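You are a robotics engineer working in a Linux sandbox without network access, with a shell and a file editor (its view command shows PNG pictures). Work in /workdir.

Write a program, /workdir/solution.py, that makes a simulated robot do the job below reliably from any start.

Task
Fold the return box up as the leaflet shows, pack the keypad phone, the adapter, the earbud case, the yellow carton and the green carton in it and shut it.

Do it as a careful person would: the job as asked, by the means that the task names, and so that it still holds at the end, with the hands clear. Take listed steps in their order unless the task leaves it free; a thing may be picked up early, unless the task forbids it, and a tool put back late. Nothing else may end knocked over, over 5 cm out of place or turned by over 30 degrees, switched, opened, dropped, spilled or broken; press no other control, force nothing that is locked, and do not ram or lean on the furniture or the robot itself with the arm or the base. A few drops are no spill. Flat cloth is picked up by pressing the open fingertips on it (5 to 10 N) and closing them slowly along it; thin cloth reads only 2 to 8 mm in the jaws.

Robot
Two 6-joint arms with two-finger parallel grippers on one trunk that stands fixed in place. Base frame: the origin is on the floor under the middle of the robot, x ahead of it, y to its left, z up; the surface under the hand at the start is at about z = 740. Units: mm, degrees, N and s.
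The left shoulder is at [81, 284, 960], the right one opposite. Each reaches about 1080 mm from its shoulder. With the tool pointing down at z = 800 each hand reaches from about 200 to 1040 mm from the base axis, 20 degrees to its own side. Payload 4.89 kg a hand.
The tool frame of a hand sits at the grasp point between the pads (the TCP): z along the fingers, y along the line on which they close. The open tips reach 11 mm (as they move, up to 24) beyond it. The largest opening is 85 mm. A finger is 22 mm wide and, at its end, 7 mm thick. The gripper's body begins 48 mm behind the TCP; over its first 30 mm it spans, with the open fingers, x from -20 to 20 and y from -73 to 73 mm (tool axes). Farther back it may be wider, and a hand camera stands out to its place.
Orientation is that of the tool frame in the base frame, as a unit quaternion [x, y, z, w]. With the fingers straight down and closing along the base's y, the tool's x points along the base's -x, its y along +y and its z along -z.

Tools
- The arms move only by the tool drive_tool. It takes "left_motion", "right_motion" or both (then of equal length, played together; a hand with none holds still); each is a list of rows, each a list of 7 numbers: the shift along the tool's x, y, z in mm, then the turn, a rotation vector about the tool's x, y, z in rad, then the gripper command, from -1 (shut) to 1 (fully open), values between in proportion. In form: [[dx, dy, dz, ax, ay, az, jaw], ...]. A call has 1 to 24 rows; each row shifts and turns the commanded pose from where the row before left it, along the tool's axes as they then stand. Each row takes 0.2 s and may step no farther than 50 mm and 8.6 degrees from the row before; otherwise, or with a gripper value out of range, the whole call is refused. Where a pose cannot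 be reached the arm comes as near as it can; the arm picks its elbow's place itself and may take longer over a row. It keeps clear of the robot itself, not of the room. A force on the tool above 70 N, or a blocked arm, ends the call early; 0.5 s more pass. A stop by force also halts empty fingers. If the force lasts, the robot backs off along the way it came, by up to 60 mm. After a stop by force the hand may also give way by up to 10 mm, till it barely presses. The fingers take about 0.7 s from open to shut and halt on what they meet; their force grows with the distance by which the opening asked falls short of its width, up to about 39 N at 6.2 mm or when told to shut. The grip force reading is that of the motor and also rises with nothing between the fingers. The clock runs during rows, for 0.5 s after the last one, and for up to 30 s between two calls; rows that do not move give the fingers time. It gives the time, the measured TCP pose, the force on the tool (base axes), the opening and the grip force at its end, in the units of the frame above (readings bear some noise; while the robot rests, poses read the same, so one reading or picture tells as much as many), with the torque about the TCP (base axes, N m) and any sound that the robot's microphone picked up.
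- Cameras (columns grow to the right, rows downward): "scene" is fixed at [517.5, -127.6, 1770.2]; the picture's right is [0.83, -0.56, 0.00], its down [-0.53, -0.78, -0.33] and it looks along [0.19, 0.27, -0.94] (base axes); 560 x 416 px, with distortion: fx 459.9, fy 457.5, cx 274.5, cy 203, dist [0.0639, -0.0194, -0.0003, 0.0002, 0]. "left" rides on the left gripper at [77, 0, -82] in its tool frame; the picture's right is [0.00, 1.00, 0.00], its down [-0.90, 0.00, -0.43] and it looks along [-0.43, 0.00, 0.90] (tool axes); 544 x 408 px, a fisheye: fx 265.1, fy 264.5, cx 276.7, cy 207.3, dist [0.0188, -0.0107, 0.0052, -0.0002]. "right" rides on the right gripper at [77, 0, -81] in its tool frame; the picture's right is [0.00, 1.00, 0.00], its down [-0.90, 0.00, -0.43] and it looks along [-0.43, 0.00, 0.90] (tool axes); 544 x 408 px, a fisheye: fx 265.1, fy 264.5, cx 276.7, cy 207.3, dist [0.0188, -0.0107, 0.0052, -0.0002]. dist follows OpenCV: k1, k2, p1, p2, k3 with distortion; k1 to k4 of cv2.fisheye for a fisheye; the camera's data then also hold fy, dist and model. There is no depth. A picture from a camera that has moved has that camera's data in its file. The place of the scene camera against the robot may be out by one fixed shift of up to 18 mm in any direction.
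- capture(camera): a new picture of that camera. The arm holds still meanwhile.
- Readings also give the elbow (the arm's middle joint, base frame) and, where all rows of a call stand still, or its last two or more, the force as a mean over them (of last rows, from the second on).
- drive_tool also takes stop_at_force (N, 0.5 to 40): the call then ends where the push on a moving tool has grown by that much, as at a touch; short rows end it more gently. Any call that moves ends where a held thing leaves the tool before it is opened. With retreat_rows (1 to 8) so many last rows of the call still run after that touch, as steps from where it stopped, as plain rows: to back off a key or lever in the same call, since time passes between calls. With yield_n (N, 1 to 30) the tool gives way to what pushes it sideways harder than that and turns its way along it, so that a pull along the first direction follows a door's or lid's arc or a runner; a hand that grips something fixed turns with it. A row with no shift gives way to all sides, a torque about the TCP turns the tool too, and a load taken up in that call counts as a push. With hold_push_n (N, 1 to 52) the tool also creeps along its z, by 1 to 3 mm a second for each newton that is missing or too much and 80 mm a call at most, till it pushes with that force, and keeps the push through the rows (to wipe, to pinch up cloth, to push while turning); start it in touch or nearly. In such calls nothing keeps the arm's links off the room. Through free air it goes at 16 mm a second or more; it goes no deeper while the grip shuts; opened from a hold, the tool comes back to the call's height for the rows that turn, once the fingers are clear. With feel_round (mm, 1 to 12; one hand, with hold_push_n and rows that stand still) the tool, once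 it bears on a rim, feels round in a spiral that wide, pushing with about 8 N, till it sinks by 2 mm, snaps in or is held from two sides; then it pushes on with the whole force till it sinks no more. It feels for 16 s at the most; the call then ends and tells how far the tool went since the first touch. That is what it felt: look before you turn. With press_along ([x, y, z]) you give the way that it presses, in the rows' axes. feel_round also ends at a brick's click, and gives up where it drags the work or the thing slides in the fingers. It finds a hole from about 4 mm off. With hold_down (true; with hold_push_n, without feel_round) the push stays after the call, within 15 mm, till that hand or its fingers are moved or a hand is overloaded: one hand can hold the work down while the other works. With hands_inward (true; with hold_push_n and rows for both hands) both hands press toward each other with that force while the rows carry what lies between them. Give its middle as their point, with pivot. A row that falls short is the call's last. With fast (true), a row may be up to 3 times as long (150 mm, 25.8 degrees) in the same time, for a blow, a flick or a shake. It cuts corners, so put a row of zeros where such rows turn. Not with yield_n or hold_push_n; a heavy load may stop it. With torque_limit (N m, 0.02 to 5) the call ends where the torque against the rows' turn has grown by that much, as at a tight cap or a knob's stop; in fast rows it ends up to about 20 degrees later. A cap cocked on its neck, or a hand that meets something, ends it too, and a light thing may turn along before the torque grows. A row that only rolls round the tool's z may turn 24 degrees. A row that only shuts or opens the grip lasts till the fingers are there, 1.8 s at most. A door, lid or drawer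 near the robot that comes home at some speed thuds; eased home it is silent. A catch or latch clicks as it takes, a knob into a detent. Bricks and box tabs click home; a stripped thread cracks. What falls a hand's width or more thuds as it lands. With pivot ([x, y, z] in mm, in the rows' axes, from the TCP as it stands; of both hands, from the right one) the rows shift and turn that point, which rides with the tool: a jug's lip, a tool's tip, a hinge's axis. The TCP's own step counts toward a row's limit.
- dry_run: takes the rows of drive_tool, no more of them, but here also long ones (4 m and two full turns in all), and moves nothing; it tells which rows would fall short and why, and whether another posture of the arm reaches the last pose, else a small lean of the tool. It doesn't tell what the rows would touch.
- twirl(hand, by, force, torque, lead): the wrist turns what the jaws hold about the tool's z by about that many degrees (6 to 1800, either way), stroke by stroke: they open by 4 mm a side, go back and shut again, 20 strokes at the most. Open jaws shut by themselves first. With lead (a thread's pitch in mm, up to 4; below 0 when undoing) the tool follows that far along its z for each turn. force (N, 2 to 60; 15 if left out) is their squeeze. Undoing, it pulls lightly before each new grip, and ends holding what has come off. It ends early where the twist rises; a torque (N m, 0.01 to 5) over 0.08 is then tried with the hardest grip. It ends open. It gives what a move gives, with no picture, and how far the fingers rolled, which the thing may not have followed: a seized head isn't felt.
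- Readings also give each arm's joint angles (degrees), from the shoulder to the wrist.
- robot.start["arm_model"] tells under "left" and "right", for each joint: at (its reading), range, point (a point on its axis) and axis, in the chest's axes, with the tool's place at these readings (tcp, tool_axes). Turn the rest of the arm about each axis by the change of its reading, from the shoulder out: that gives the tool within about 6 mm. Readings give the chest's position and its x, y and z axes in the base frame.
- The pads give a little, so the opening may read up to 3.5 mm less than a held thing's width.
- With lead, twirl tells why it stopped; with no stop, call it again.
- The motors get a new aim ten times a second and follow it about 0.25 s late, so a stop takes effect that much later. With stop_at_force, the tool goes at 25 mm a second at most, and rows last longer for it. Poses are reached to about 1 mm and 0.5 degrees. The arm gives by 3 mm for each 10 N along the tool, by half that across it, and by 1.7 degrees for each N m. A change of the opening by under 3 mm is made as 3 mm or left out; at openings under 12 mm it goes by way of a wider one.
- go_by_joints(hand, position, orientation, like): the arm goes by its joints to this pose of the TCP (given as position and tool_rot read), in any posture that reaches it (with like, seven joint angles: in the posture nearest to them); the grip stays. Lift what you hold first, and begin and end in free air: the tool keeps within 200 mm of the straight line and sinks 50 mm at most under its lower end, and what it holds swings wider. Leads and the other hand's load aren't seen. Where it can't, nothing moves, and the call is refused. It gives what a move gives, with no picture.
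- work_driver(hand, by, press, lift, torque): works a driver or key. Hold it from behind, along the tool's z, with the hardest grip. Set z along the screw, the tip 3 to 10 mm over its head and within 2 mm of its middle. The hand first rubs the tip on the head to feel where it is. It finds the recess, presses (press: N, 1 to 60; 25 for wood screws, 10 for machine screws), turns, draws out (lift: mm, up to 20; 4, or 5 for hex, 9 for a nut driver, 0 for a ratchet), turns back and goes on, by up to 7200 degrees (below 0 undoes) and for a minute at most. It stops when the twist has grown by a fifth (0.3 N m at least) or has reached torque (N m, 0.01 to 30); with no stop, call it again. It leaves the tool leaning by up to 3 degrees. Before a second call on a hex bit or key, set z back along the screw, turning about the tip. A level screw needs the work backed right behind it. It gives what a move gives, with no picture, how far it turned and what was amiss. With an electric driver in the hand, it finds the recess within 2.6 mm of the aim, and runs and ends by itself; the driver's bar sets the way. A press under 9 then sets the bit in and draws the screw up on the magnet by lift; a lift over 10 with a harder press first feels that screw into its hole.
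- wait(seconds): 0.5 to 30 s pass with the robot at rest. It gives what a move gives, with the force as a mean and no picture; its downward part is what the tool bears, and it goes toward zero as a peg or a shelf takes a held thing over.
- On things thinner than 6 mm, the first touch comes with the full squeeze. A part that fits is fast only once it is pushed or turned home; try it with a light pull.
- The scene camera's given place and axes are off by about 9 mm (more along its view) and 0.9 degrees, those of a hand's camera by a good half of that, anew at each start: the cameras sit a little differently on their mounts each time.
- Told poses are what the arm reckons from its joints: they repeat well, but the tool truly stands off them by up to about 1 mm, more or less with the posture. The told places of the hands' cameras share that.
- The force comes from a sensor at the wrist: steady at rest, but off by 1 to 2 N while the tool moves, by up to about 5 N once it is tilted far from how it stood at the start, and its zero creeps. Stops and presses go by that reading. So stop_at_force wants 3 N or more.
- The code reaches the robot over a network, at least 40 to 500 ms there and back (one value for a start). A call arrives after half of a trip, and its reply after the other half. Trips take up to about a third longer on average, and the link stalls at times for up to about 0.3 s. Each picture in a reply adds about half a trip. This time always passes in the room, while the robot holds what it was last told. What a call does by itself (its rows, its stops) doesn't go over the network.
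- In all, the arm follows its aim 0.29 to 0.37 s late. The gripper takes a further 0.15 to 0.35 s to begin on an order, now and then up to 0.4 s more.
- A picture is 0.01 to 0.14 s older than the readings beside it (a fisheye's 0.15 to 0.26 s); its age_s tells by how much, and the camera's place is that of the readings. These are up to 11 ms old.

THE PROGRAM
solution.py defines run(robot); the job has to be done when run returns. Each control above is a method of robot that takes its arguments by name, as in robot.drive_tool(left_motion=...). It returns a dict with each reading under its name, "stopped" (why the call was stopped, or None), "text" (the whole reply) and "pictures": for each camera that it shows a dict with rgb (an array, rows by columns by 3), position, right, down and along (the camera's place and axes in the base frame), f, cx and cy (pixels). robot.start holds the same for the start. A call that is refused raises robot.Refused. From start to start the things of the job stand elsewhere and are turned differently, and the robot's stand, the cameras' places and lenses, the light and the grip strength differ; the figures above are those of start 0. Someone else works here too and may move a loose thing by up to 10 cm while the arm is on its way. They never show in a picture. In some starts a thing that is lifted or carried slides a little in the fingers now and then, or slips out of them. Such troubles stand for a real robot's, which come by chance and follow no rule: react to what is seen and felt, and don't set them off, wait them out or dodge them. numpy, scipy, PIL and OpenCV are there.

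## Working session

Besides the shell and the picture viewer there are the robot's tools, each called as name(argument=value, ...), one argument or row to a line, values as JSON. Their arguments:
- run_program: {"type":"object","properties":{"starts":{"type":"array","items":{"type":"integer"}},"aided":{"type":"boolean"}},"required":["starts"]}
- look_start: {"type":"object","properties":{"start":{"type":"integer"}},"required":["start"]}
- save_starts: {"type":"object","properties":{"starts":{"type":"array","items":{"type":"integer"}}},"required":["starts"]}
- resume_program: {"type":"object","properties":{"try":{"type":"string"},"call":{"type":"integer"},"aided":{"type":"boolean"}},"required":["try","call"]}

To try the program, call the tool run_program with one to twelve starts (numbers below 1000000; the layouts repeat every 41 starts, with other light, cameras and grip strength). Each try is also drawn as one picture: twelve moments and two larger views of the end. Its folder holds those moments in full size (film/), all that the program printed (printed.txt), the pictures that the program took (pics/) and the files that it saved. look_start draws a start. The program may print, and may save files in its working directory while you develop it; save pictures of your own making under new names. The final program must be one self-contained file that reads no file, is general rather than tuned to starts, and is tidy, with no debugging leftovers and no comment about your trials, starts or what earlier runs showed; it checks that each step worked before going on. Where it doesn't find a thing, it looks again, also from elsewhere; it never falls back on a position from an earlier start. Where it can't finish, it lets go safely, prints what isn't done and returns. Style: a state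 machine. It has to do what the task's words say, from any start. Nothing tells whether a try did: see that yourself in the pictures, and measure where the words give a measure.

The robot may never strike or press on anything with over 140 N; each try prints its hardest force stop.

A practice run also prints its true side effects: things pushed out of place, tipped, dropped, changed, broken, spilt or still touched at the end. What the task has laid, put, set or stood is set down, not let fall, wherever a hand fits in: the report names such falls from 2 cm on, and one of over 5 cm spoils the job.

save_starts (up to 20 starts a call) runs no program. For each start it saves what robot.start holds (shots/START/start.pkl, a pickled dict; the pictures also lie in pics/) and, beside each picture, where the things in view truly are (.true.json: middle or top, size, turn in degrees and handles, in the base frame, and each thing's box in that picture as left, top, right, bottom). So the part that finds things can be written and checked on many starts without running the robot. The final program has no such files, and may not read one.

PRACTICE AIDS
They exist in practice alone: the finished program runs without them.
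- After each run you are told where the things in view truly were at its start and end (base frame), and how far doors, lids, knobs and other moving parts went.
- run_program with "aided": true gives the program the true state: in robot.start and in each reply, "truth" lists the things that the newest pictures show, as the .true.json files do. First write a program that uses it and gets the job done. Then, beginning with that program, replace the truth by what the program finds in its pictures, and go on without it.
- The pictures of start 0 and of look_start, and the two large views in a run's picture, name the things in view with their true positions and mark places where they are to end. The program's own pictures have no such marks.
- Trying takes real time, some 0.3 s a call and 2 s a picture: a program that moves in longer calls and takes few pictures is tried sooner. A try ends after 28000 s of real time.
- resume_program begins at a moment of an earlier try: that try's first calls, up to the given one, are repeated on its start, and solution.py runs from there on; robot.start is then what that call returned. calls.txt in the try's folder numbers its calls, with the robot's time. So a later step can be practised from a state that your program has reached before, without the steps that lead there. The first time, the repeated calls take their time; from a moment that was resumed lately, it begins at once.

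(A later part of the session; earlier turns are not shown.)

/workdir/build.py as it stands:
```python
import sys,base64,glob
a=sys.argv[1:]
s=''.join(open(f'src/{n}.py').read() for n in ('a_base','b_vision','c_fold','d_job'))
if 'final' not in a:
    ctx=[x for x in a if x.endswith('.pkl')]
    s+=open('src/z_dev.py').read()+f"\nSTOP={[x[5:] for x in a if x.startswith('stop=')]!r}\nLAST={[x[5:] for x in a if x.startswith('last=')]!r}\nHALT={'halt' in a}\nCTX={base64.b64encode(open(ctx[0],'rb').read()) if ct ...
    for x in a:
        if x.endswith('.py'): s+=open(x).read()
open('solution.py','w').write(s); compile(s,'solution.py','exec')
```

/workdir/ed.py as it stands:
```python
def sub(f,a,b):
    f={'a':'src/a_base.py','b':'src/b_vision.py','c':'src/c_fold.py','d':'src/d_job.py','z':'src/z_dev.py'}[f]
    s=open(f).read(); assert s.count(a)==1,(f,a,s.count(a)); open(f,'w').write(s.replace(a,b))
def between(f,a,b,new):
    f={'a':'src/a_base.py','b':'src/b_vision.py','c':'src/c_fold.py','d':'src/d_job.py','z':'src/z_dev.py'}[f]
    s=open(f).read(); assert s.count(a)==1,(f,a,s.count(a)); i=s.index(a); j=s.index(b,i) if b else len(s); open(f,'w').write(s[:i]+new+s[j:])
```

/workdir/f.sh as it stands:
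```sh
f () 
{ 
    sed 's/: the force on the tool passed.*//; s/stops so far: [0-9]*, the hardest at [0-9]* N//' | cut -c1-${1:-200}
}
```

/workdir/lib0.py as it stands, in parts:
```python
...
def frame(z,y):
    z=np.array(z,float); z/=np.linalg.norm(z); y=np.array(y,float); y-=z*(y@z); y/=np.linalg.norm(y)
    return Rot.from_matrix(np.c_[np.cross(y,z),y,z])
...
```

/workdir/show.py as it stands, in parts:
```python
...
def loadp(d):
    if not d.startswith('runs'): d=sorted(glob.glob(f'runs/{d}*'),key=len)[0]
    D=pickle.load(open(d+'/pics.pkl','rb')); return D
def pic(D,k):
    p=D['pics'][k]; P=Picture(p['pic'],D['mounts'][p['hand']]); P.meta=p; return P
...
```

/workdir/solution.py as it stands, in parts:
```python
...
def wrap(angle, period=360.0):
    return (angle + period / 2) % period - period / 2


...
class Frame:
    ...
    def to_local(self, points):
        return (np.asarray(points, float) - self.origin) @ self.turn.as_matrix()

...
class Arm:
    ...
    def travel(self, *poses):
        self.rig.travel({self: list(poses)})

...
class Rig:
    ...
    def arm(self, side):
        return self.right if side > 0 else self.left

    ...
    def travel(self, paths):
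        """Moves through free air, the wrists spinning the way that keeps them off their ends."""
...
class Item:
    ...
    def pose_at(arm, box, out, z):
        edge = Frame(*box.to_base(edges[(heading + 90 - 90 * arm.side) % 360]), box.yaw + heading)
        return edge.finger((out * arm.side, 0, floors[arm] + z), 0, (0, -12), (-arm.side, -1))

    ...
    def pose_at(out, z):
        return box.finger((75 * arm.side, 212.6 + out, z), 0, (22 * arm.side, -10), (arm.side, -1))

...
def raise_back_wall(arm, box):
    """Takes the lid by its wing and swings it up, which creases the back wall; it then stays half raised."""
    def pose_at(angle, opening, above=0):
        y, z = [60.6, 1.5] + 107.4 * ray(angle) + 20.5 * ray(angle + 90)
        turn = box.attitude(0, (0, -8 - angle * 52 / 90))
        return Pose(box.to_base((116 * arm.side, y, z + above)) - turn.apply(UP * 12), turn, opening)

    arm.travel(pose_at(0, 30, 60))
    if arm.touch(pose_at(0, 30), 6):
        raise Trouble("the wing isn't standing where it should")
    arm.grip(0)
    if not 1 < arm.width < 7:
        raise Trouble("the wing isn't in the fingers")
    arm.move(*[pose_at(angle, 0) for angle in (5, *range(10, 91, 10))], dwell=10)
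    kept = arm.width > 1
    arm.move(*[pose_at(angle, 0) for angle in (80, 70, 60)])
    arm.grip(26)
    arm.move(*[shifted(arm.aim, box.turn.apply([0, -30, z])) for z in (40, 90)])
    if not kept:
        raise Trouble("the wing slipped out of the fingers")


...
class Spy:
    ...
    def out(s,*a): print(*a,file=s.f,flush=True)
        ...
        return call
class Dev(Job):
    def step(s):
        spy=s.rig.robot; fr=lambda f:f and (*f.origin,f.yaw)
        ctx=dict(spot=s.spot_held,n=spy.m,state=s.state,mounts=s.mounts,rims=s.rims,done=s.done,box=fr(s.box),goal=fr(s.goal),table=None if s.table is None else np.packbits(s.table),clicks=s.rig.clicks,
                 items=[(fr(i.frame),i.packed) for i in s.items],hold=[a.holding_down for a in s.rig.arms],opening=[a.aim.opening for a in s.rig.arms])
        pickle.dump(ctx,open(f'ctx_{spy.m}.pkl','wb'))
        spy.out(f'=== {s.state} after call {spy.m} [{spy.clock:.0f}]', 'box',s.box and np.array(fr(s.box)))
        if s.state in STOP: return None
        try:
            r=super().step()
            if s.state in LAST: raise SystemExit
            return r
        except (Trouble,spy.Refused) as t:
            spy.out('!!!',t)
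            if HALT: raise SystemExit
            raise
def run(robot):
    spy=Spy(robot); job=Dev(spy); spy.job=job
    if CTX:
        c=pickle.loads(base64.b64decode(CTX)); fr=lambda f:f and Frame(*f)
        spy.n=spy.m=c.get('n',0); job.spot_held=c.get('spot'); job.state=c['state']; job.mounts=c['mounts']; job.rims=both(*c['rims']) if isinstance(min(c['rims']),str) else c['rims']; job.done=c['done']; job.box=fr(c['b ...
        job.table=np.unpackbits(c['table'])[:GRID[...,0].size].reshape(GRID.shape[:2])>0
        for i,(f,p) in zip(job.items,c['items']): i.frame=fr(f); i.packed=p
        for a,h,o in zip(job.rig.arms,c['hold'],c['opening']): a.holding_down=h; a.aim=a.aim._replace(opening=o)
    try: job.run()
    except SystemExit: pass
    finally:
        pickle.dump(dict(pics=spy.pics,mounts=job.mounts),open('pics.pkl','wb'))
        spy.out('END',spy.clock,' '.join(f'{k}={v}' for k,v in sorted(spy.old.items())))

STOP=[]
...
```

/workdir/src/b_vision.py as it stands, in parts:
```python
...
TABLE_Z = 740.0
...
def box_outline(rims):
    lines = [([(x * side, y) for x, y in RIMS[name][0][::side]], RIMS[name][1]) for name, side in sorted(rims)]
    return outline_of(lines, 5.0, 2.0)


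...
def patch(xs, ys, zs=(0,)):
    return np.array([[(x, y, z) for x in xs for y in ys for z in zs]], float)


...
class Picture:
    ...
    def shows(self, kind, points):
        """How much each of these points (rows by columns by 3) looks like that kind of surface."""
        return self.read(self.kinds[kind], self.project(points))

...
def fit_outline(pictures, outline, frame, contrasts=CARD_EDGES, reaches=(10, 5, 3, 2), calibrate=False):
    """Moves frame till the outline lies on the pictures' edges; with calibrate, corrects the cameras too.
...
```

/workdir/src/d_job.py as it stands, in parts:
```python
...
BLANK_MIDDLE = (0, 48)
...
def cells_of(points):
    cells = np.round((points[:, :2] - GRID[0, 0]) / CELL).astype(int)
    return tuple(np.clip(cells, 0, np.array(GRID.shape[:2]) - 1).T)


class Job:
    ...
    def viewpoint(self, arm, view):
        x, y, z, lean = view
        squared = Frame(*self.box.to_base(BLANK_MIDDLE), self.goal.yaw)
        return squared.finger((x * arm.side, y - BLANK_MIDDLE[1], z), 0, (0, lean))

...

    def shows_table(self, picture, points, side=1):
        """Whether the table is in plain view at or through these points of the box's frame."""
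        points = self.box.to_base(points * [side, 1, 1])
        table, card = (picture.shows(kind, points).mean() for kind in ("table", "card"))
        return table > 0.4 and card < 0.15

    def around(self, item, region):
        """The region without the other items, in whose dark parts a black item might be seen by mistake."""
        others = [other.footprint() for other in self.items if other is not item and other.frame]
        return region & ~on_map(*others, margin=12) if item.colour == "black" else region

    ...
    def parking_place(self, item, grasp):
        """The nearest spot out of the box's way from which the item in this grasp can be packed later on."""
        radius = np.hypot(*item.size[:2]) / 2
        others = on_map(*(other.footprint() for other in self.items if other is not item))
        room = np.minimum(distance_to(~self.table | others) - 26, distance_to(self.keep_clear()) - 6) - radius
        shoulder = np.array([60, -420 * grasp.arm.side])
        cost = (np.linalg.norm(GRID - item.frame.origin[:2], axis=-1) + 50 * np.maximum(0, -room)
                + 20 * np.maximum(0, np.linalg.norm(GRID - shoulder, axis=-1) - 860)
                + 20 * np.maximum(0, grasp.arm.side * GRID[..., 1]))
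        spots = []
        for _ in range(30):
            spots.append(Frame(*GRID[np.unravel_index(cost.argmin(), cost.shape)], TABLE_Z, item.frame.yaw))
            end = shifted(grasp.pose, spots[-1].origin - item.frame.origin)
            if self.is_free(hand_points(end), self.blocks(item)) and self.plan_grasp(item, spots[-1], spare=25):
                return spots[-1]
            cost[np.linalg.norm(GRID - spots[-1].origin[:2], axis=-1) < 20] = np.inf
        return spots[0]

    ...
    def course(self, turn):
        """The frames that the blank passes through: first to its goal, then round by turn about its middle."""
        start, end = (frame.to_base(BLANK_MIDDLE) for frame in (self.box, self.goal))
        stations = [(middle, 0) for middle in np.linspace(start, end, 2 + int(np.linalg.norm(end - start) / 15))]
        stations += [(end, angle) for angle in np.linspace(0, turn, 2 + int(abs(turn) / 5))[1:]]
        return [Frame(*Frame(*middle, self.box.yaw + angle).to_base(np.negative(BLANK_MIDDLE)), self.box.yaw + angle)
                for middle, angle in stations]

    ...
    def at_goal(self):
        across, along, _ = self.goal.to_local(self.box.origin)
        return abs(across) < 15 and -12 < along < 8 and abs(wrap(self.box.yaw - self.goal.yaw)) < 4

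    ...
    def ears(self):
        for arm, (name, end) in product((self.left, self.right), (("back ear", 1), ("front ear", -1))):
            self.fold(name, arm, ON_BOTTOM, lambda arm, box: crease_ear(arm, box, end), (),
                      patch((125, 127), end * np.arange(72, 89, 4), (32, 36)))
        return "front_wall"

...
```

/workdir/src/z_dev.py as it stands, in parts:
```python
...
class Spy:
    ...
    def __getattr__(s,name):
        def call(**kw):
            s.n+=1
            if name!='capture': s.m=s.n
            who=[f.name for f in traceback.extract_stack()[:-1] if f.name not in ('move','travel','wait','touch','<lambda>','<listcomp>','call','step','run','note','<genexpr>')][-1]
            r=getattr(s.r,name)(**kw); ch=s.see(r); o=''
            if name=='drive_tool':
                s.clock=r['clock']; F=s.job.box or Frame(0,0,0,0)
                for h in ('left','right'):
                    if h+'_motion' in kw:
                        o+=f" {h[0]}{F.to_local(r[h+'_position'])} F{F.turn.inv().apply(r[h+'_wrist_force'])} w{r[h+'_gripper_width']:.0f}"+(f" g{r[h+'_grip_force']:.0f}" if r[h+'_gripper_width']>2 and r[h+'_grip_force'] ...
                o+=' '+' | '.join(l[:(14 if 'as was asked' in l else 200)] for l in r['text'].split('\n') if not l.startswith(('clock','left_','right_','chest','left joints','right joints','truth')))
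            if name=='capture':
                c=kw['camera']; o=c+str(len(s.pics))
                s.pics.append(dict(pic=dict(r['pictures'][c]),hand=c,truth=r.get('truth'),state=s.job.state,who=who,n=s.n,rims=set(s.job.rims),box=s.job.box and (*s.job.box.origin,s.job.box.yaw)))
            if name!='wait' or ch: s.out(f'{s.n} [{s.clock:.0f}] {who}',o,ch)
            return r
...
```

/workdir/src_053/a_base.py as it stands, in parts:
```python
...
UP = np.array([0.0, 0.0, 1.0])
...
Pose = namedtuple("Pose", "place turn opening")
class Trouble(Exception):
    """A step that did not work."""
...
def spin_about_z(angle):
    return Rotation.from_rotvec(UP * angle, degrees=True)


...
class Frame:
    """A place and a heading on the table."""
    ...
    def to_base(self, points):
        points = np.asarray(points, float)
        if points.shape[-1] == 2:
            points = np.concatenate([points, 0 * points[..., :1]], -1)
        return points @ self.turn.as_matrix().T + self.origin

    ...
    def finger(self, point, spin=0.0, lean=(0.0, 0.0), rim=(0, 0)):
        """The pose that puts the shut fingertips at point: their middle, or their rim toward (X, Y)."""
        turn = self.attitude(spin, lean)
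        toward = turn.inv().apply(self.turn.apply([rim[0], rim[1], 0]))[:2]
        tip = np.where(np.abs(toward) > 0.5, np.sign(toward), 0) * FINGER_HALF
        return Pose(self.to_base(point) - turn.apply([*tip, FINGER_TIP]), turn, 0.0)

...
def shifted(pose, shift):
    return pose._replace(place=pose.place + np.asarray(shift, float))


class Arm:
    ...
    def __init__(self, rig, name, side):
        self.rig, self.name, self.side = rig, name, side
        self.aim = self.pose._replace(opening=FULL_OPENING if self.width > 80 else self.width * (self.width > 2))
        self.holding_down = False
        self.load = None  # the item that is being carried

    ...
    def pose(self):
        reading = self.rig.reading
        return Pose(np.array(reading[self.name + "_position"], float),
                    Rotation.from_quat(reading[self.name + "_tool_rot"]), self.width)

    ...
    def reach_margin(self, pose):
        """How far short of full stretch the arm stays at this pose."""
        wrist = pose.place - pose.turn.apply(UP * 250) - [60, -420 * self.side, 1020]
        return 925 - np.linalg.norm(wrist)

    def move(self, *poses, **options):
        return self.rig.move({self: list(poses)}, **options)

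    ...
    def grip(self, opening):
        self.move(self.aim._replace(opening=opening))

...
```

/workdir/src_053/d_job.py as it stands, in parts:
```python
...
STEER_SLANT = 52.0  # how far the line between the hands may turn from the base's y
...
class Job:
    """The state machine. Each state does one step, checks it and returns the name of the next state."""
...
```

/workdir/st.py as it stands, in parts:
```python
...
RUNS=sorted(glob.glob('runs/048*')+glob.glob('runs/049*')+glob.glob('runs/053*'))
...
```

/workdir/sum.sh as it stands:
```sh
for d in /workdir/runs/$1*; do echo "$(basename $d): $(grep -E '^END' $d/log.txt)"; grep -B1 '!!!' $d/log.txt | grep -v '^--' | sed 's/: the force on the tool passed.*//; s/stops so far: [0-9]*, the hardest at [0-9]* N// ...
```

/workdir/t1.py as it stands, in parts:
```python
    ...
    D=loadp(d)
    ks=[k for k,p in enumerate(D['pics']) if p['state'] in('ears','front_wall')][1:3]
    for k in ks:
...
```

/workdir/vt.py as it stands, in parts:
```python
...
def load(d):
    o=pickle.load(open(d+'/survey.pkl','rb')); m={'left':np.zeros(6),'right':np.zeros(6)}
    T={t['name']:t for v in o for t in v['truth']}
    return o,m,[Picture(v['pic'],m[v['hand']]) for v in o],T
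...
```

View /workdir/v/a.png

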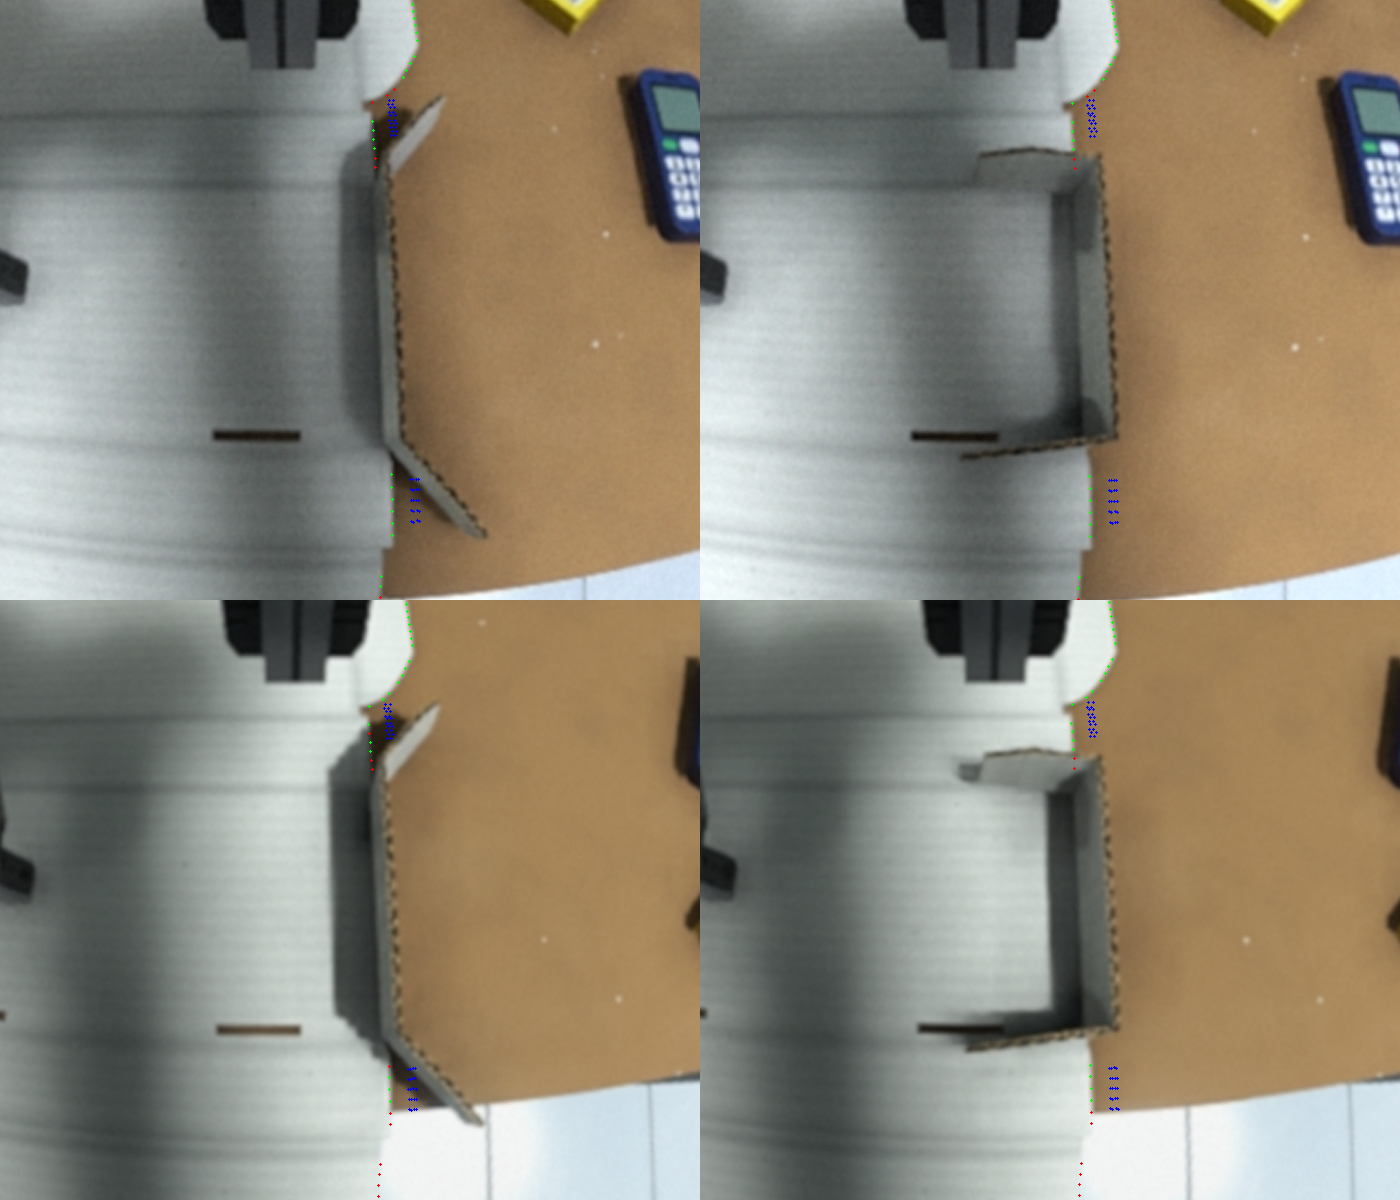

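```bash
cd /workdir && python - <<'E'
from ed import *
between('d','    def shows_table','    def around','''    def shows_table(self, picture, points, side=1):
        """Whether no card hides the table at or behind these points of the box's frame, so far as the table goes."""
        points = self.box.to_base(points[0] * [side, 1, 1])
        behind = picture.place + (points - picture.place) * (picture.place[2] - TABLE_Z) / (picture.place[2] - points[:, 2:])
        points = points[None, self.table[cells_of(behind - [6, 0, 0])]]
        return not points.size or picture.shows("table", points).mean() > 0.4 and picture.shows("card", points).mean() < 0.15

''')
sub('d','patch((125, 127), end * np.arange(72, 89, 4), (32, 36))','patch(range(130, 143, 2), (67 * end, 70 * end), (15, 25))')
E
python - <<'E'
from st import *
def tc(P,pts,side):
    F=Frame(*P.meta['box']); O=box_outline(P.meta['rims']); F,_=fit_outline([P],O,F); q=F.to_base(pts*[side,1,1]); return '%.2f/%.2f'%(P.shows('table',q).mean(),P.shows('card',q).mean())
for d in RUNS[-8:]:
    D=loadp(d); o=[]
    for k,p in enumerate(D['pics']):
        side=1 if p['hand']=='right' else -1
        if p['state'] in('ears','front_wall') and len(o)<3:
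            P=pic(D,k); o.append(p['state'][:3]+' '+' '.join(tc(P,patch(range(130,143,2),(67*e,70*e),(15,25)),side) for e in(1,-1)))
    print(d[5:],' | '.join(o))
E
```

```text
053_start12 ear 0.42/0.44 0.56/0.29 | ear 0.46/0.41 0.60/0.32 | fro 0.93/0.02 1.00/0.00
053_start30 ear 0.43/0.49 0.56/0.32 | ear 0.40/0.53 0.64/0.27 | fro 0.91/0.03 1.00/0.00
053_start31 ear 0.36/0.57 0.64/0.24 | ear 0.40/0.52 0.67/0.29 | fro 0.92/0.03 1.00/0.00
053_start43 ear 0.40/0.47 0.63/0.24 | ear 0.35/0.52 0.60/0.29 | fro 0.94/0.03 1.00/0.00
053_start54 ear 0.47/0.45 0.52/0.38 | ear 0.45/0.44 0.61/0.31 | fro 0.93/0.03 1.00/0.00
053_start60 ear 0.35/0.58 0.61/0.29 | ear 0.45/0.46 0.57/0.29 | fro 0.90/0.04 1.00/0.00
053_start64 ear 0.43/0.48 0.55/0.32 | ear 0.37/0.50 0.60/0.29 | fro 0.96/0.00 1.00/0.00
053_start73 ear 0.40/0.55 0.56/0.31 | ear 0.39/0.51 0.66/0.24 | fro 0.96/0.01 1.00/0.00
```

```bash
cd /workdir && python - <<'E'
from ed import *
sub('c','''    arm.travel(pose_at(0, 30, 60))
''','''    arm.travel(pose_at(0, 30, 150), pose_at(0, 30, 50))
''')
sub('z',"        if s.state in STOP: return None","        if s.state in ('pack','clear'): spy.out('   ',*[f'{i.name[:3]}{s.box.to_local(i.frame.origin)}{wrap(i.frame.yaw-s.box.yaw,180):.0f}{\"P\"*i.packed}' for i in s.items])\n        if s.state in STOP: return None")
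sub('z',"    finally:\n","    except Exception: spy.out('!!! CRASH',traceback.format_exc()); raise\n    finally:\n")
sub('z',"class Dev(Job):","import builtins\nSPY=[]\ndef print(*a,**k):\n    if 'file' not in k and SPY and not a[0].startswith('Trouble in'): SPY[0].out('!!! said',*a)\n    builtins.print(*a,**k)\nclass Dev(Job):")
sub('z',"spy.job=job\n","spy.job=job; SPY[:]=[spy]\n")
E
python build.py; python -m pyflakes solution.py 2>/dev/null | head
```

```text
(no output)
```

run_program(
  starts=[60,47,48,58],
  aided=true,
)

```text
start 60: the program ran to its end; ended at 841 s after 406 calls; force stops 0; side effects: none; picture: runs/054_start60/film.png
truly, at the start (base frame, mm): return box middle [783.0, -90.0, 741.0], turned -88.0 degrees; keypad phone middle [716.0, -331.0, 748.0], turned -85.0 degrees; return box inside top [784.0, -90.0, 743.0], turned -88.0 degrees; adapter middle [1046.0, 118.0, 749.0], turned -92.0 degrees; earbud case middle [854.0, 160.0, 749.0], turned -159.0 degrees; yellow carton middle [843.0, -455.0, 749.0], turned -117.0 degrees; green carton middle [683.0, 147.0, 748.0], turned -122.0 degrees; return box right front ear middle [705.0, -235.0, 741.0], turned to 0.0 degrees (shut 90.0, open 0.0); return box right side middle [788.0, -232.0, 741.0], turned to 0.0 degrees (shut 90.0, open 0.0); return box left front ear middle [694.0, 49.0, 741.0], turned to 0.0 degrees (shut 90.0, open 0.0); return box left side middle [777.0, 52.0, 741.0], turned to 0.0 degrees (shut 90.0, open 0.0); return box right back ear middle [869.0, -229.0, 741.0], turned to 0.0 degrees (shut 90.0, open 0.0); return box left back ear middle [858.0, 55.0, 741.0], turned to 0.0 degrees (shut 90.0, open 0.0); return box wall top middle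 [678.0, -94.0, 741.0], turned to -0.0 degrees (shut 90.0, open 0.0); return box front wall middle [701.0, -93.0, 741.0], turned to -0.0 degrees (shut 90.0, open 0.0); return box inner wall middle [654.0, -95.0, 741.0], turned to -0.0 degrees (shut 90.0, open 0.0)
truly, at the end (base frame, mm): return box middle [708.0, 0.0, 741.0], turned -91.0 degrees; keypad phone middle [733.0, -51.0, 751.0], turned -1.0 degrees; return box inside top [709.0, 0.0, 743.0], turned -91.0 degrees; adapter middle [685.0, 3.0, 752.0], turned 179.0 degrees; earbud case middle [689.0, 72.0, 752.0], turned -92.0 degrees; yellow carton middle [738.0, 54.0, 752.0], turned 179.0 degrees; green carton middle [684.0, -71.0, 751.0], turned 179.0 degrees; return box right side middle [706.0, -121.0, 762.0], turned to 90.5 degrees (shut 90.0, open 0.0); return box left side middle [709.0, 122.0, 762.0], turned to 90.6 degrees (shut 90.0, open 0.0); return box right lid wing middle [711.0, -117.0, 768.0], turned to 90.1 degrees (shut 90.0, open 0.0); return box left lid wing middle [714.0, 115.0, 768.0], turned to 98.5 degrees (shut 90.0, open 0.0); return box right back ear middle [764.0, -98.0, 762.0], turned to 89.3 degrees (shut 90.0, open 0.0); return box left back ear middle [766.0, 97.0, 762.0], turned to 89.3 degrees (shut 90.0, open 0.0); return box wall top middle [650.0, 1.0, 783.0], turned to 81.8 degrees (shut 90.0, open 0.0); return box front wall middle [647.0, 1.0, 762.0], turned to 89.3 degrees (shut 90.0, open 0.0); return box lid flap middle [658.0, 1.0, 767.0], turned to 86.5 degrees (shut 90.0, open 0.0)
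truly, parts that move: return box right front ear turns from 90 (shut) to 0 (open) degrees: 0 at the start, -77.2 to 157.5 on the way, 89.5 at the end; return box right side turns from 90 (shut) to 0 (open) degrees: 0 at the start, 0 to 160.3 on the way, 90.5 at the end; return box left front ear turns from 90 (shut) to 0 (open) degrees: 0 at the start, -77.7 to 158.6 on the way, 89.5 at the end; return box left side turns from 90 (shut) to 0 (open) degrees: 0 at the start, 0 to 160.5 on the way, 90.6 at the end; return box right back ear turns from 90 (shut) to 0 (open) degrees: 0 at the start, -77.2 to 158.8 on the way, 89.3 at the end; return box left back ear turns from 90 (shut) to 0 (open) degrees: 0 at the start, -77.7 to 157.4 on the way, 89.3 at the end; return box wall top turns from 90 (shut) to 0 (open) degrees: -0 at the start, -0.1 to 98.5 on the way, 81.8 at the end; return box front wall turns from 90 (shut) to 0 (open) degrees: -0 at the start, -0 to 93.6 on the way, 89.3 at the end
The box is folded, packed and shut.

start 47: the program ran to its end; ended at 314 s after 187 calls; force stops 0; side effects: none; picture: runs/054_start47/film.png
truly, at the start (base frame, mm): return box middle [783.0, 149.0, 741.0], turned -84.0 degrees; keypad phone middle [746.0, -213.0, 748.0], turned -74.0 degrees; return box inside top [784.0, 149.0, 743.0], turned -84.0 degrees; adapter middle [735.0, 386.0, 749.0], turned -86.0 degrees; earbud case middle [773.0, 451.0, 749.0], turned 12.0 degrees; yellow carton middle [865.0, -69.0, 749.0], turned 96.0 degrees; green carton middle [970.0, 429.0, 748.0], turned 98.0 degrees; return box right front ear middle [716.0, -1.0, 741.0], turned to 0.0 degrees (shut 90.0, open 0.0); return box inner wall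 middle [655.0, 135.0, 741.0], turned to -0.0 degrees (shut 90.0, open 0.0); return box left front ear middle [685.0, 281.0, 741.0], turned to 0.0 degrees (shut 90.0, open 0.0); return box wall top middle [678.0, 138.0, 741.0], turned to -0.0 degrees (shut 90.0, open 0.0); return box right side middle [798.0, 8.0, 741.0], turned to 0.0 degrees (shut 90.0, open 0.0); return box front wall middle [702.0, 140.0, 741.0], turned to -0.0 degrees (shut 90.0, open 0.0); return box left side middle [767.0, 290.0, 741.0], turned to 0.0 degrees (shut 90.0, open 0.0); return box right back ear middle [878.0, 17.0, 741.0], turned to 0.0 degrees (shut 90.0, open 0.0)
truly, at the end (base frame, mm): return box middle [783.0, 149.0, 741.0], turned -84.0 degrees; keypad phone middle [748.0, -260.0, 748.0], turned -74.0 degrees; return box inside top [784.0, 149.0, 743.0], turned -84.0 degrees; adapter middle [735.0, 386.0, 749.0], turned -86.0 degrees; earbud case middle [773.0, 451.0, 749.0], turned 12.0 degrees; yellow carton middle [867.0, -248.0, 749.0], turned 95.0 degrees; green carton middle [920.0, 424.0, 748.0], turned 98.0 degrees; return box left front ear middle [685.0, 281.0, 741.0], turned to 0.0 degrees (shut 90.0, open 0.0); return box left side middle [767.0, 290.0, 741.0], turned to 0.0 degrees (shut 90.0, open 0.0); return box inner wall middle [655.0, 135.0, 741.0], turned to -0.0 degrees (shut 90.0, open 0.0); return box wall top middle [678.0, 138.0, 741.0], turned to -0.0 degrees (shut 90.0, open 0.0); return box front wall middle [702.0, 140.0, 741.0], turned to -0.0 degrees (shut 90.0, open 0.0); return box left back ear middle [847.0, 299.0, 741.0], turned to 0.0 degrees (shut 90.0, open 0.0); return box back wall middle [863.0, 158.0, 741.0], turned to -0.0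 degrees (shut 90.0, open 0.0); return box left lid wing middle [927.0, 298.0, 741.0], turned to 0.0 degrees (shut 90.0, open 0.0)
truly, parts that move: return box right front ear turns from 90 (shut) to 0 (open) degrees: 0 at the start, 0 to 0 on the way, 0 at the end; return box inner wall turns from 90 (shut) to 0 (open) degrees: -0 at the start, -0 to -0 on the way, -0 at the end; return box left front ear turns from 90 (shut) to 0 (open) degrees: 0 at the start, 0 to 0 on the way, 0 at the end; return box wall top turns from 90 (shut) to 0 (open) degrees: -0 at the start, -0 to -0 on the way, -0 at the end; return box right side turns from 90 (shut) to 0 (open) degrees: 0 at the start, 0 to 0 on the way, 0 at the end; return box front wall turns from 90 (shut) to 0 (open) degrees: -0 at the start, -0 to -0 on the way, -0 at the end; return box left side turns from 90 (shut) to 0 (open) degrees: 0 at the start, 0 to 0 on the way, 0 at the end; return box right back ear turns from 90 (shut) to 0 (open) degrees: 0 at the start, 0 to 0 on the way, 0 at the end
Trouble in sliding the blank in front of the robot: a pose is out of reach
Trouble in sliding the blank in front of the robot: a pose is out of reach
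Trouble in sliding the blank in front of the robot: a pose is out of reach
Trouble in sliding the blank in front of the robot: a pose is out of reach
Trouble in sliding the blank in front of the robot: a pose is out of reach
Trouble in sliding the blank in front of the robot: a pose is out of reach
Trouble in sliding the blank in front of the robot: a pose is out of reach
Trouble in sliding the blank in front of the robot: a pose is out of reach
Trouble in sliding the blank in front of the robot: a pose is out of reach
Trouble in sliding the blank in front of the robot: a pose is out of reach
Not done: sliding the blank in front of the robot; folding up the sides; folding in the ears; rolling the front wall in; creasing the lid's flap; creasing the lid's wings; raising the back wall; packing the things; shutting the lid
Not in the box: keypad phone, yellow carton, green carton, adapter, earbud case

start 48: the program ran to its end; ended at 786 s after 405 calls; force stops 0; side effects: none; picture: runs/054_start48/film.png
truly, at the start (base frame, mm): return box middle [773.0, -42.0, 741.0], turned -74.0 degrees; keypad phone middle [733.0, -299.0, 748.0], turned 73.0 degrees; return box inside top [775.0, -42.0, 743.0], turned -74.0 degrees; adapter middle [961.0, 221.0, 749.0], turned 138.0 degrees; earbud case middle [799.0, 191.0, 749.0], turned -176.0 degrees; yellow carton middle [884.0, -337.0, 749.0], turned 141.0 degrees; green carton middle [689.0, 193.0, 748.0], turned 3.0 degrees; return box right front ear middle [732.0, -201.0, 741.0], turned to 0.0 degrees (shut 90.0, open 0.0); return box right side middle [812.0, -179.0, 741.0], turned to 0.0 degrees (shut 90.0, open 0.0); return box inner wall middle [649.0, -77.0, 741.0], turned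 to -0.0 degrees (shut 90.0, open 0.0); return box wall top middle [672.0, -71.0, 741.0], turned to -0.0 degrees (shut 90.0, open 0.0); return box front wall middle [695.0, -64.0, 741.0], turned to -0.0 degrees (shut 90.0, open 0.0); return box left front ear middle [654.0, 72.0, 741.0], turned to 0.0 degrees (shut 90.0, open 0.0); return box right back ear middle [889.0, -156.0, 741.0], turned to 0.0 degrees (shut 90.0, open 0.0); return box left side middle [734.0, 95.0, 741.0], turned to 0.0 degrees (shut 90.0, open 0.0)
truly, at the end (base frame, mm): return box middle [708.0, 1.0, 741.0], turned -91.0 degrees; keypad phone middle [733.0, -47.0, 751.0], turned 0.0 degrees; return box inside top [710.0, 1.0, 743.0], turned -91.0 degrees; adapter middle [687.0, 4.0, 752.0], turned 179.0 degrees; earbud case middle [690.0, 73.0, 752.0], turned -91.0 degrees; yellow carton middle [737.0, 54.0, 752.0], turned 179.0 degrees; green carton middle [686.0, -68.0, 751.0], turned -1.0 degrees; return box left side middle [710.0, 123.0, 762.0], turned to 90.7 degrees (shut 90.0, open 0.0); return box right side middle [706.0, -120.0, 762.0], turned to 90.6 degrees (shut 90.0, open 0.0); return box right lid wing middle [711.0, -116.0, 768.0], turned to 90.4 degrees (shut 90.0, open 0.0); return box left lid wing middle [714.0, 116.0, 768.0], turned to 98.4 degrees (shut 90.0, open 0.0); return box right back ear middle [764.0, -97.0, 762.0], turned to 89.3 degrees (shut 90.0, open 0.0); return box left back ear middle [767.0, 98.0, 762.0], turned to 89.3 degrees (shut 90.0, open 0.0); return box wall top middle [650.0, 2.0, 783.0], turned to 83.0 degrees (shut 90.0, open 0.0); return box front wall middle [647.0, 2.0, 762.0], turned to 89.3 degrees (shut 90.0, open 0.0); return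 box lid flap middle [659.0, 2.0, 767.0], turned to 86.5 degrees (shut 90.0, open 0.0)
truly, parts that move: return box right front ear turns from 90 (shut) to 0 (open) degrees: 0 at the start, -77.5 to 157.5 on the way, 89.5 at the end; return box right side turns from 90 (shut) to 0 (open) degrees: 0 at the start, 0 to 160.4 on the way, 90.6 at the end; return box inner wall turns from 90 (shut) to 0 (open) degrees: -0 at the start, -0.1 to 108.3 on the way, 96 at the end; return box wall top turns from 90 (shut) to 0 (open) degrees: -0 at the start, -0.6 to 98.9 on the way, 83 at the end; return box front wall turns from 90 (shut) to 0 (open) degrees: -0 at the start, -0 to 93.7 on the way, 89.3 at the end; return box left front ear turns from 90 (shut) to 0 (open) degrees: 0 at the start, -77.2 to 158 on the way, 89.5 at the end; return box right back ear turns from 90 (shut) to 0 (open) degrees: 0 at the start, -77.5 to 157.3 on the way, 89.3 at the end; return box left side turns from 90 (shut) to 0 (open) degrees: 0 at the start, 0 to 160.3 on the way, 90.7 at the end
The box is folded, packed and shut.

start 58: the program ran to its end; ended at 749 s after 419 calls; force stops 0; side effects: none; picture: runs/054_start58/film.png
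truly, at the start (base frame, mm): return box middle [794.0, -7.0, 741.0], turned -102.0 degrees; keypad phone middle [748.0, -390.0, 748.0], turned -46.0 degrees; return box inside top [796.0, -7.0, 743.0], turned -102.0 degrees; adapter middle [747.0, 331.0, 749.0], turned 13.0 degrees; earbud case middle [940.0, 326.0, 749.0], turned -56.0 degrees; yellow carton middle [944.0, -270.0, 749.0], turned 98.0 degrees; green carton middle [951.0, 241.0, 748.0], turned 127.0 degrees; return box left front ear middle [743.0, 149.0, 741.0], turned to 0.0 degrees (shut 90.0, open 0.0); return box left side middle [824.0, 132.0, 741.0], turned to 0.0 degrees (shut 90.0, open 0.0); return box right front ear middle [683.0, -128.0, 741.0], turned to 0.0 degrees (shut 90.0, open 0.0); return box right side middle [764.0, -146.0, 741.0], turned to 0.0 degrees (shut 90.0, open 0.0); return box left back ear middle [903.0, 114.0, 741.0], turned to 0.0 degrees (shut 90.0, open 0.0); return box inner wall middle [669.0, 20.0, 741.0], turned to -0.0 degrees (shut 90.0, open 0.0); return box wall top middle [691.0, 15.0, 741.0], turned to -0.0 degrees (shut 90.0, open 0.0); return box front wall middle [715.0, 10.0, 741.0], turned to -0.0 degrees (shut 90.0, open 0.0); return box right back ear middle [843.0, -163.0, 741.0], turned to 0.0 degrees (shut 90.0, open 0.0)
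truly, at the end (base frame, mm): return box middle [710.0, 1.0, 741.0], turned -90.0 degrees; keypad phone middle [736.0, -46.0, 751.0], turned 0.0 degrees; return box inside top [712.0, 1.0, 743.0], turned -90.0 degrees; adapter middle [690.0, 6.0, 752.0], turned 0.0 degrees; earbud case middle [690.0, 74.0, 752.0], turned -90.0 degrees; yellow carton middle [738.0, 56.0, 752.0], turned -180.0 degrees; green carton middle [689.0, -67.0, 751.0], turned -180.0 degrees; return box left side middle [710.0, 123.0, 762.0], turned to 90.1 degrees (shut 90.0, open 0.0); return box left lid wing middle [714.0, 116.0, 768.0], turned to 98.0 degrees (shut 90.0, open 0.0); return box right side middle [710.0, -120.0, 762.0], turned to 90.1 degrees (shut 90.0, open 0.0); return box right lid wing middle [715.0, -115.0, 768.0], turned to 91.0 degrees (shut 90.0, open 0.0); return box left back ear middle [767.0, 99.0, 762.0], turned to 89.3 degrees (shut 90.0, open 0.0); return box right back ear middle [768.0, -97.0, 762.0], turned to 89.3 degrees (shut 90.0, open 0.0); return box wall top middle [652.0, 1.0, 783.0], turned to 81.9 degrees (shut 90.0, open 0.0); return box front wall middle [649.0, 1.0, 762.0], turned to 89.3 degrees (shut 90.0, open 0.0); return box lid flap middle [661.0, 1.0, 767.0], turned to 86.6 degrees (shut 90.0, open 0.0)
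truly, parts that move: return box left front ear turns from 90 (shut) to 0 (open) degrees: 0 at the start, -77.1 to 159.3 on the way, 89.5 at the end; return box left side turns from 90 (shut) to 0 (open) degrees: 0 at the start, 0 to 160.3 on the way, 90.1 at the end; return box right front ear turns from 90 (shut) to 0 (open) degrees: 0 at the start, -78.3 to 155.3 on the way, 89.5 at the end; return box right side turns from 90 (shut) to 0 (open) degrees: 0 at the start, 0 to 160.6 on the way, 90.1 at the end; return box left back ear turns from 90 (shut) to 0 (open) degrees: 0 at the start, -77 to 160 on the way, 89.3 at the end; return box inner wall turns from 90 (shut) to 0 (open) degrees: -0 at the start, -0 to 107.9 on the way, 97 at the end; return box wall top turns from 90 (shut) to 0 (open) degrees: -0 at the start, -0.3 to 97.6 on the way, 81.9 at the end; return box front wall turns from 90 (shut) to 0 (open) degrees: -0 at the start, -0 to 93.8 on the way, 89.3 at the end
Trouble in packing the things: the green carton isn't where it was
The box is folded, packed and shut.
```

```bash
cd /workdir && . ./f.sh; ./sum.sh 054 2; awk '/=== steer/{c++} c==1' runs/054_start47/log.txt | head -12 | cut -c1-420; python - <<'E'
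import glob,json,numpy as np,pickle
for s in range(41):
    f=glob.glob(f'shots/{s}/pics/*scene*.true.json')
    if not f: print(s,'none'); continue
    T=json.load(open(f[0])); T=T if isinstance(T,list) else T.get('things') or list(T.values())[0]
    b=[t for t in T if t['name']=='return box'][0]; print(s,b['centre'][:2],b['yaw'],end=' | ')
E
```

```text
=== steer after call 73 [116] box [781.2 148.2 740.0 -83.7]
74 [118] withdraw  l[-266.9 98.5 184.4] F[1.0 -0.4 -0.1] w48   box[-0.6 1.9]-0.3
75 [120] withdraw  l[-255.0 -193.9 241.7] F[0.1 0.5 0.7] w0   box[-0.6 1.9]-0.3
76 [123] watch_box  r[58.2 1.7 222.9] F[0.2 1.8 0.9] w0 right hand out of reach, approached as far as the arm can: row 12 (row 12: joint 3 at its end (1 is at the shoulder); short by 25.0 mm and 0.0 degrees)  box[-0.6 1.9]-0.3
!!! a pose is out of reach
77 [123] let_go   box[-0.6 1.9]-0.3
78 [128] withdraw  r[500.6 -277.4 239.3] F[-0.7 0.5 0.9] w0   box[-0.6 1.9]-0.3
=== regroup after call 78 [128] box [781.2 148.2 740.0 -83.7]
79 [130] overviews  l[-119.3 -148.5 340.1] F[0.1 0.7 0.3] w0 r[377.7 -203.0 339.9] F[0.3 0.3 0.8] w0   box[-0.6 1.9]-0.3
80 [130] look   box[-0.6 1.9]-0.3
81 [130] look left16  box[-0.6 1.9]-0.3
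82 [130] look right17  box[-0.6 1.9]-0.3
0 [745.0, 21.0] -62.0 | 1 [659.0, 43.0] -107.0 | 2 [736.0, -80.0] -20.0 | 3 [774.0, -126.0] -104.0 | 4 [764.0, -95.0] -85.0 | 5 [723.0, -88.0] 73.0 | 6 [783.0, 149.0] -84.0 | 7 [773.0, -42.0] -74.0 | 8 [705.0, -15.0] -71.0 | 9 [671.0, -67.0] -99.0 | 10 [720.0, -64.0] -86.0 | 11 [683.0, -86.0] -65.0 | 12 [696.0, 146.0] 154.0 | 13 [639.0, -25.0] 120.0 | 14 [745.0, -4.0] -98.0 | 15 [696.0, 56.0] -74.0 | 16 [647.0, 49.0] -108.0 | 17 [794.0, -7.0] -102.0 | 18 [673.0, -69.0] -88.0 | 19 [783.0, -90.0] -88.0 | 20 [781.0, 6.0] -101.0 | 21 [745.0, 44.0] -89.0 | 22 [745.0, 30.0] -95.0 | 23 [821.0, 37.0] 106.0 | 24 [735.0, -86.0] -92.0 | 25 [699.0, -106.0] -89.0 | 26 [670.0, -79.0] -100.0 | 27 [715.0, 14.0] -102.0 | 28 [778.0, -39.0] -69.0 | 29 [745.0, -2.0] -76.0 | 30 [620.0, -64.0] -104.0 | 31 [691.0, -33.0] -124.0 | 32 [775.0, -87.0] -87.0 | 33 [685.0, -81.0] -86.0 | 34 [667.0, 36.0] -86.0 | 35 [663.0, 103.0] -76.0 | 36 [612.0, -6.0] -104.0 | 37 [619.0, -16.0] -82.0 | 38 [650.0, -139.0] -74.0 | 39 [777.0, 63.0] -75.0 | 40 [757.0, -116.0] -74.0 | bash: ./sum.sh: Permission denied
```

```bash
cd /workdir && . ./f.sh; sh sum.sh 054 2; python - <<'E'
from show import *
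import json
class R: 
    start={f'{h}_{k}':v for h in('left','right') for k,v in dict(position=[0,0,0],tool_rot=[0,1,0,0],gripper_width=0).items()}
edges = {0: (161.8, 25), 90: (0, 246), 180: (-161.8, 25), 270: (0, -146.5)}
for s in range(41):
    T=json.load(open(glob.glob(f'shots/{s}/pics/*scene*.true.json')[0])); T=T if isinstance(T,list) else T.get('things') or list(T.values())[0]
    b=[t for t in T if t['name']=='return box'][0]
    J=Job(R); J.box=Frame(*b['centre'][:2],740,b['yaw']); J.goal=Frame(700 if b['centre'][0]>740 else 647,0,740,-90); out=[]
    while not J.at_goal():
        turn = wrap(J.goal.yaw - J.box.yaw)
        slants = {heading: wrap(heading - turn) for heading in range(0, 360, 90)}
        strokes = {heading: np.clip(turn, -STEER_SLANT - slant, STEER_SLANT - slant) for heading, slant in slants.items() if abs(slant) <= STEER_SLANT}
        heading = max(strokes, key=lambda heading: abs(strokes[heading])); course=J.course(strokes[heading])
        m=min(arm.reach_margin(Frame(*box.to_base(edges[(heading + 90 - 90 * arm.side) % 360]), box.yaw + heading).finger((9*arm.side,0,z),0,(0,-12))) for arm in J.rig.arms for box in course for z in (0,90))
        out.append(round(m)); J.box=course[-1]
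    print(s,out,end='; ')
E
```

```text
054_start47: END 312.0 
76 [123] watch_box  r[58.2 1.7 222.9] F[0.2 1.8 0.9] w0 right hand out of reach, approached as far as the arm can: row 12 (row 12: joint 3 at its end (1 is at the shoulde
!!! a pose is out of reach
054_start48: END 786.2 BW=86 FW=90 IW=96 L=93 LBE=89 LF=86 LFE=90 LLW=98 LS=91 RBE=90 RFE=90 RLW=90 RS=91 WT=83
405 [786] withdraw  r[381.3 -141.6 240.9] F[-0.4 -0.3 -0.4] w0  LLW=98
!!! said The box is folded, packed and shut.
054_start58: END 749.2 BW=87 FW=90 IW=97 L=93 LBE=90 LF=87 LFE=91 LLW=98 LS=89 RBE=90 RFE=91 RLW=90 RS=89 WT=81
321 [582] look left41 
!!! the green carton isn't where it was
054_start60: END 841.0 BW=86 FW=90 IW=98 L=93 LBE=89 LF=87 LFE=91 LLW=98 LS=91 RBE=90 RFE=90 RLW=90 RS=91 WT=81
406 [841] withdraw  r[380.7 -142.5 239.6] F[-0.0 1.0 -0.6] w0  LLW=98 box[-1.7 0.6]-0.2
!!! said The box is folded, packed and shut.
0 [134]; 1 [269]; 2 [119, 204]; 3 [107]; 4 [177]; 5 [119, 119, 204]; 6 [109]; 7 [163]; 8 [211]; 9 [238]; 10 [228]; 11 [234]; 12 [119, 204]; 13 [119, 119, 204]; 14 [199]; 15 [201]; 16 [266]; 17 [141]; 18 [263]; 19 [156]; 20 [160]; 21 [202]; 22 [218]; 23 [70, 69, 154]; 24 [191]; 25 [220]; 26 [231]; 27 [222]; 28 [143]; 29 [184]; 30 [271]; 31 [162]; 32 [167]; 33 [251]; 34 [269]; 35 [215]; 36 [277]; 37 [293]; 38 [268]; 39 [128]; 40 [194]; 
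```

```bash
cd /workdir && chmod +x *.sh && python - <<'E'
from ed import *
sub('a','''    def move(self, *poses, **options):
        return self.rig''','''    def within_reach(self, pose):
        """The pose, drawn in toward the shoulder as far as need be."""
        inward = (self.shoulder - pose.place) * [1, 1, 0]
        return shifted(pose, inward / np.linalg.norm(inward) * max(0, 15 - self.reach_margin(pose)))

    def move(self, *poses, **options):
        return self.rig''')
sub('a','''        wrist = pose.place - pose.turn.apply(UP * 250) - [60, -420 * self.side, 1020]
        return 925 - np.linalg.norm(wrist)''','''        return 925 - np.linalg.norm(pose.place - pose.turn.apply(UP * 250) - self.shoulder)''')
sub('a','''        self.rig, self.name, self.side = rig, name, side
''','''        self.rig, self.name, self.side = rig, name, side
        self.shoulder = np.array([60.0, -420 * side, 1020])  # the point about which the stretched arm swings
''')
sub('d','''        return squared.finger((x * arm.side, y - BLANK_MIDDLE[1], z), 0, (0, lean))''','''        return arm.within_reach(squared.finger((x * arm.side, y - BLANK_MIDDLE[1], z), 0, (0, lean)))''')
sub('d','''        shoulder = np.array([60, -420 * grasp.arm.side])
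''','')
sub('d','GRID - shoulder,','GRID - grasp.arm.shoulder[:2],')
sub('z',"""*[f'{i.name[:3]}{s.box.to_local(i.frame.origin)}{wrap(i.frame.yaw-s.box.yaw,180):.0f}{"P"*i.packed}' for i in s.items])""","""*[f'{i.name[:3]}{s.box.to_local(i.frame.origin).round().astype(int)}{wrap(i.frame.yaw-s.box.yaw,180):.0f}{"P"*i.packed}' for i in s.items])""")
sub('z',"""            if name=='capture':
""","""            if name=='capture' and s.job.state=='pack':
                for t in r.get('truth') or []:
                    i=[i for i in s.job.items if i.name==t['name']]
                    if i and (abs(s.job.box.to_local(t['centre'])[:2])<(170,110)).all() and (t['tilt'] or np.linalg.norm(s.job.box.to_local(t['centre'])[:2]-i[0].berth)>4): ch+=f" T:{t['name'][:3]}{s.job.box.to_local(t['centre']).round().astype(int)}{wrap(t['yaw']-s.job.box.yaw,180):.0f}/{t['tilt']}"
            if name=='capture':
""")
E
cat > drop_t.py <<'E'

_carry=carry
def carry(arm,way,end):
    job=SPY[0].job; d=DROPS.get(arm.load.name[:3])
    if d and job.state=='pack' and (abs(job.box.to_local(end.place)[:2])<(120,60)).all():
        x,y,yaw=d.pop(0); w=arm.width
        for p in way: arm.travel(p._replace(opening=0))
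        arm.travel(Pose(job.box.to_base((x,y,job.box.to_local(p.place)[2])),spin_about_z(yaw)*p.turn,0))
        n=arm.load; arm.load=None; arm.grip(min(w+8,85)); arm.grip(0); arm.load=n
        raise Trouble('FORCED DROP '+n.name)
    return _carry(arm,way,end)
E
grep -n '=== pack' runs/054_start48/log.txt | head -2; (cat drop_t.py; echo "DROPS=dict(key=[(66,20,6)],yel=[(-20,10,25)],gre=[(88,-21,0)],ada=[(45,-21,0)],ear=[(-115,-19,0)])") > drop.py
```

```text
285:=== pack after call 292 [576] box [706.4 0.2 740.0 -90.8]
300:=== pack after call 308 [604] box [706.5 0.6 740.0 -90.9]
```

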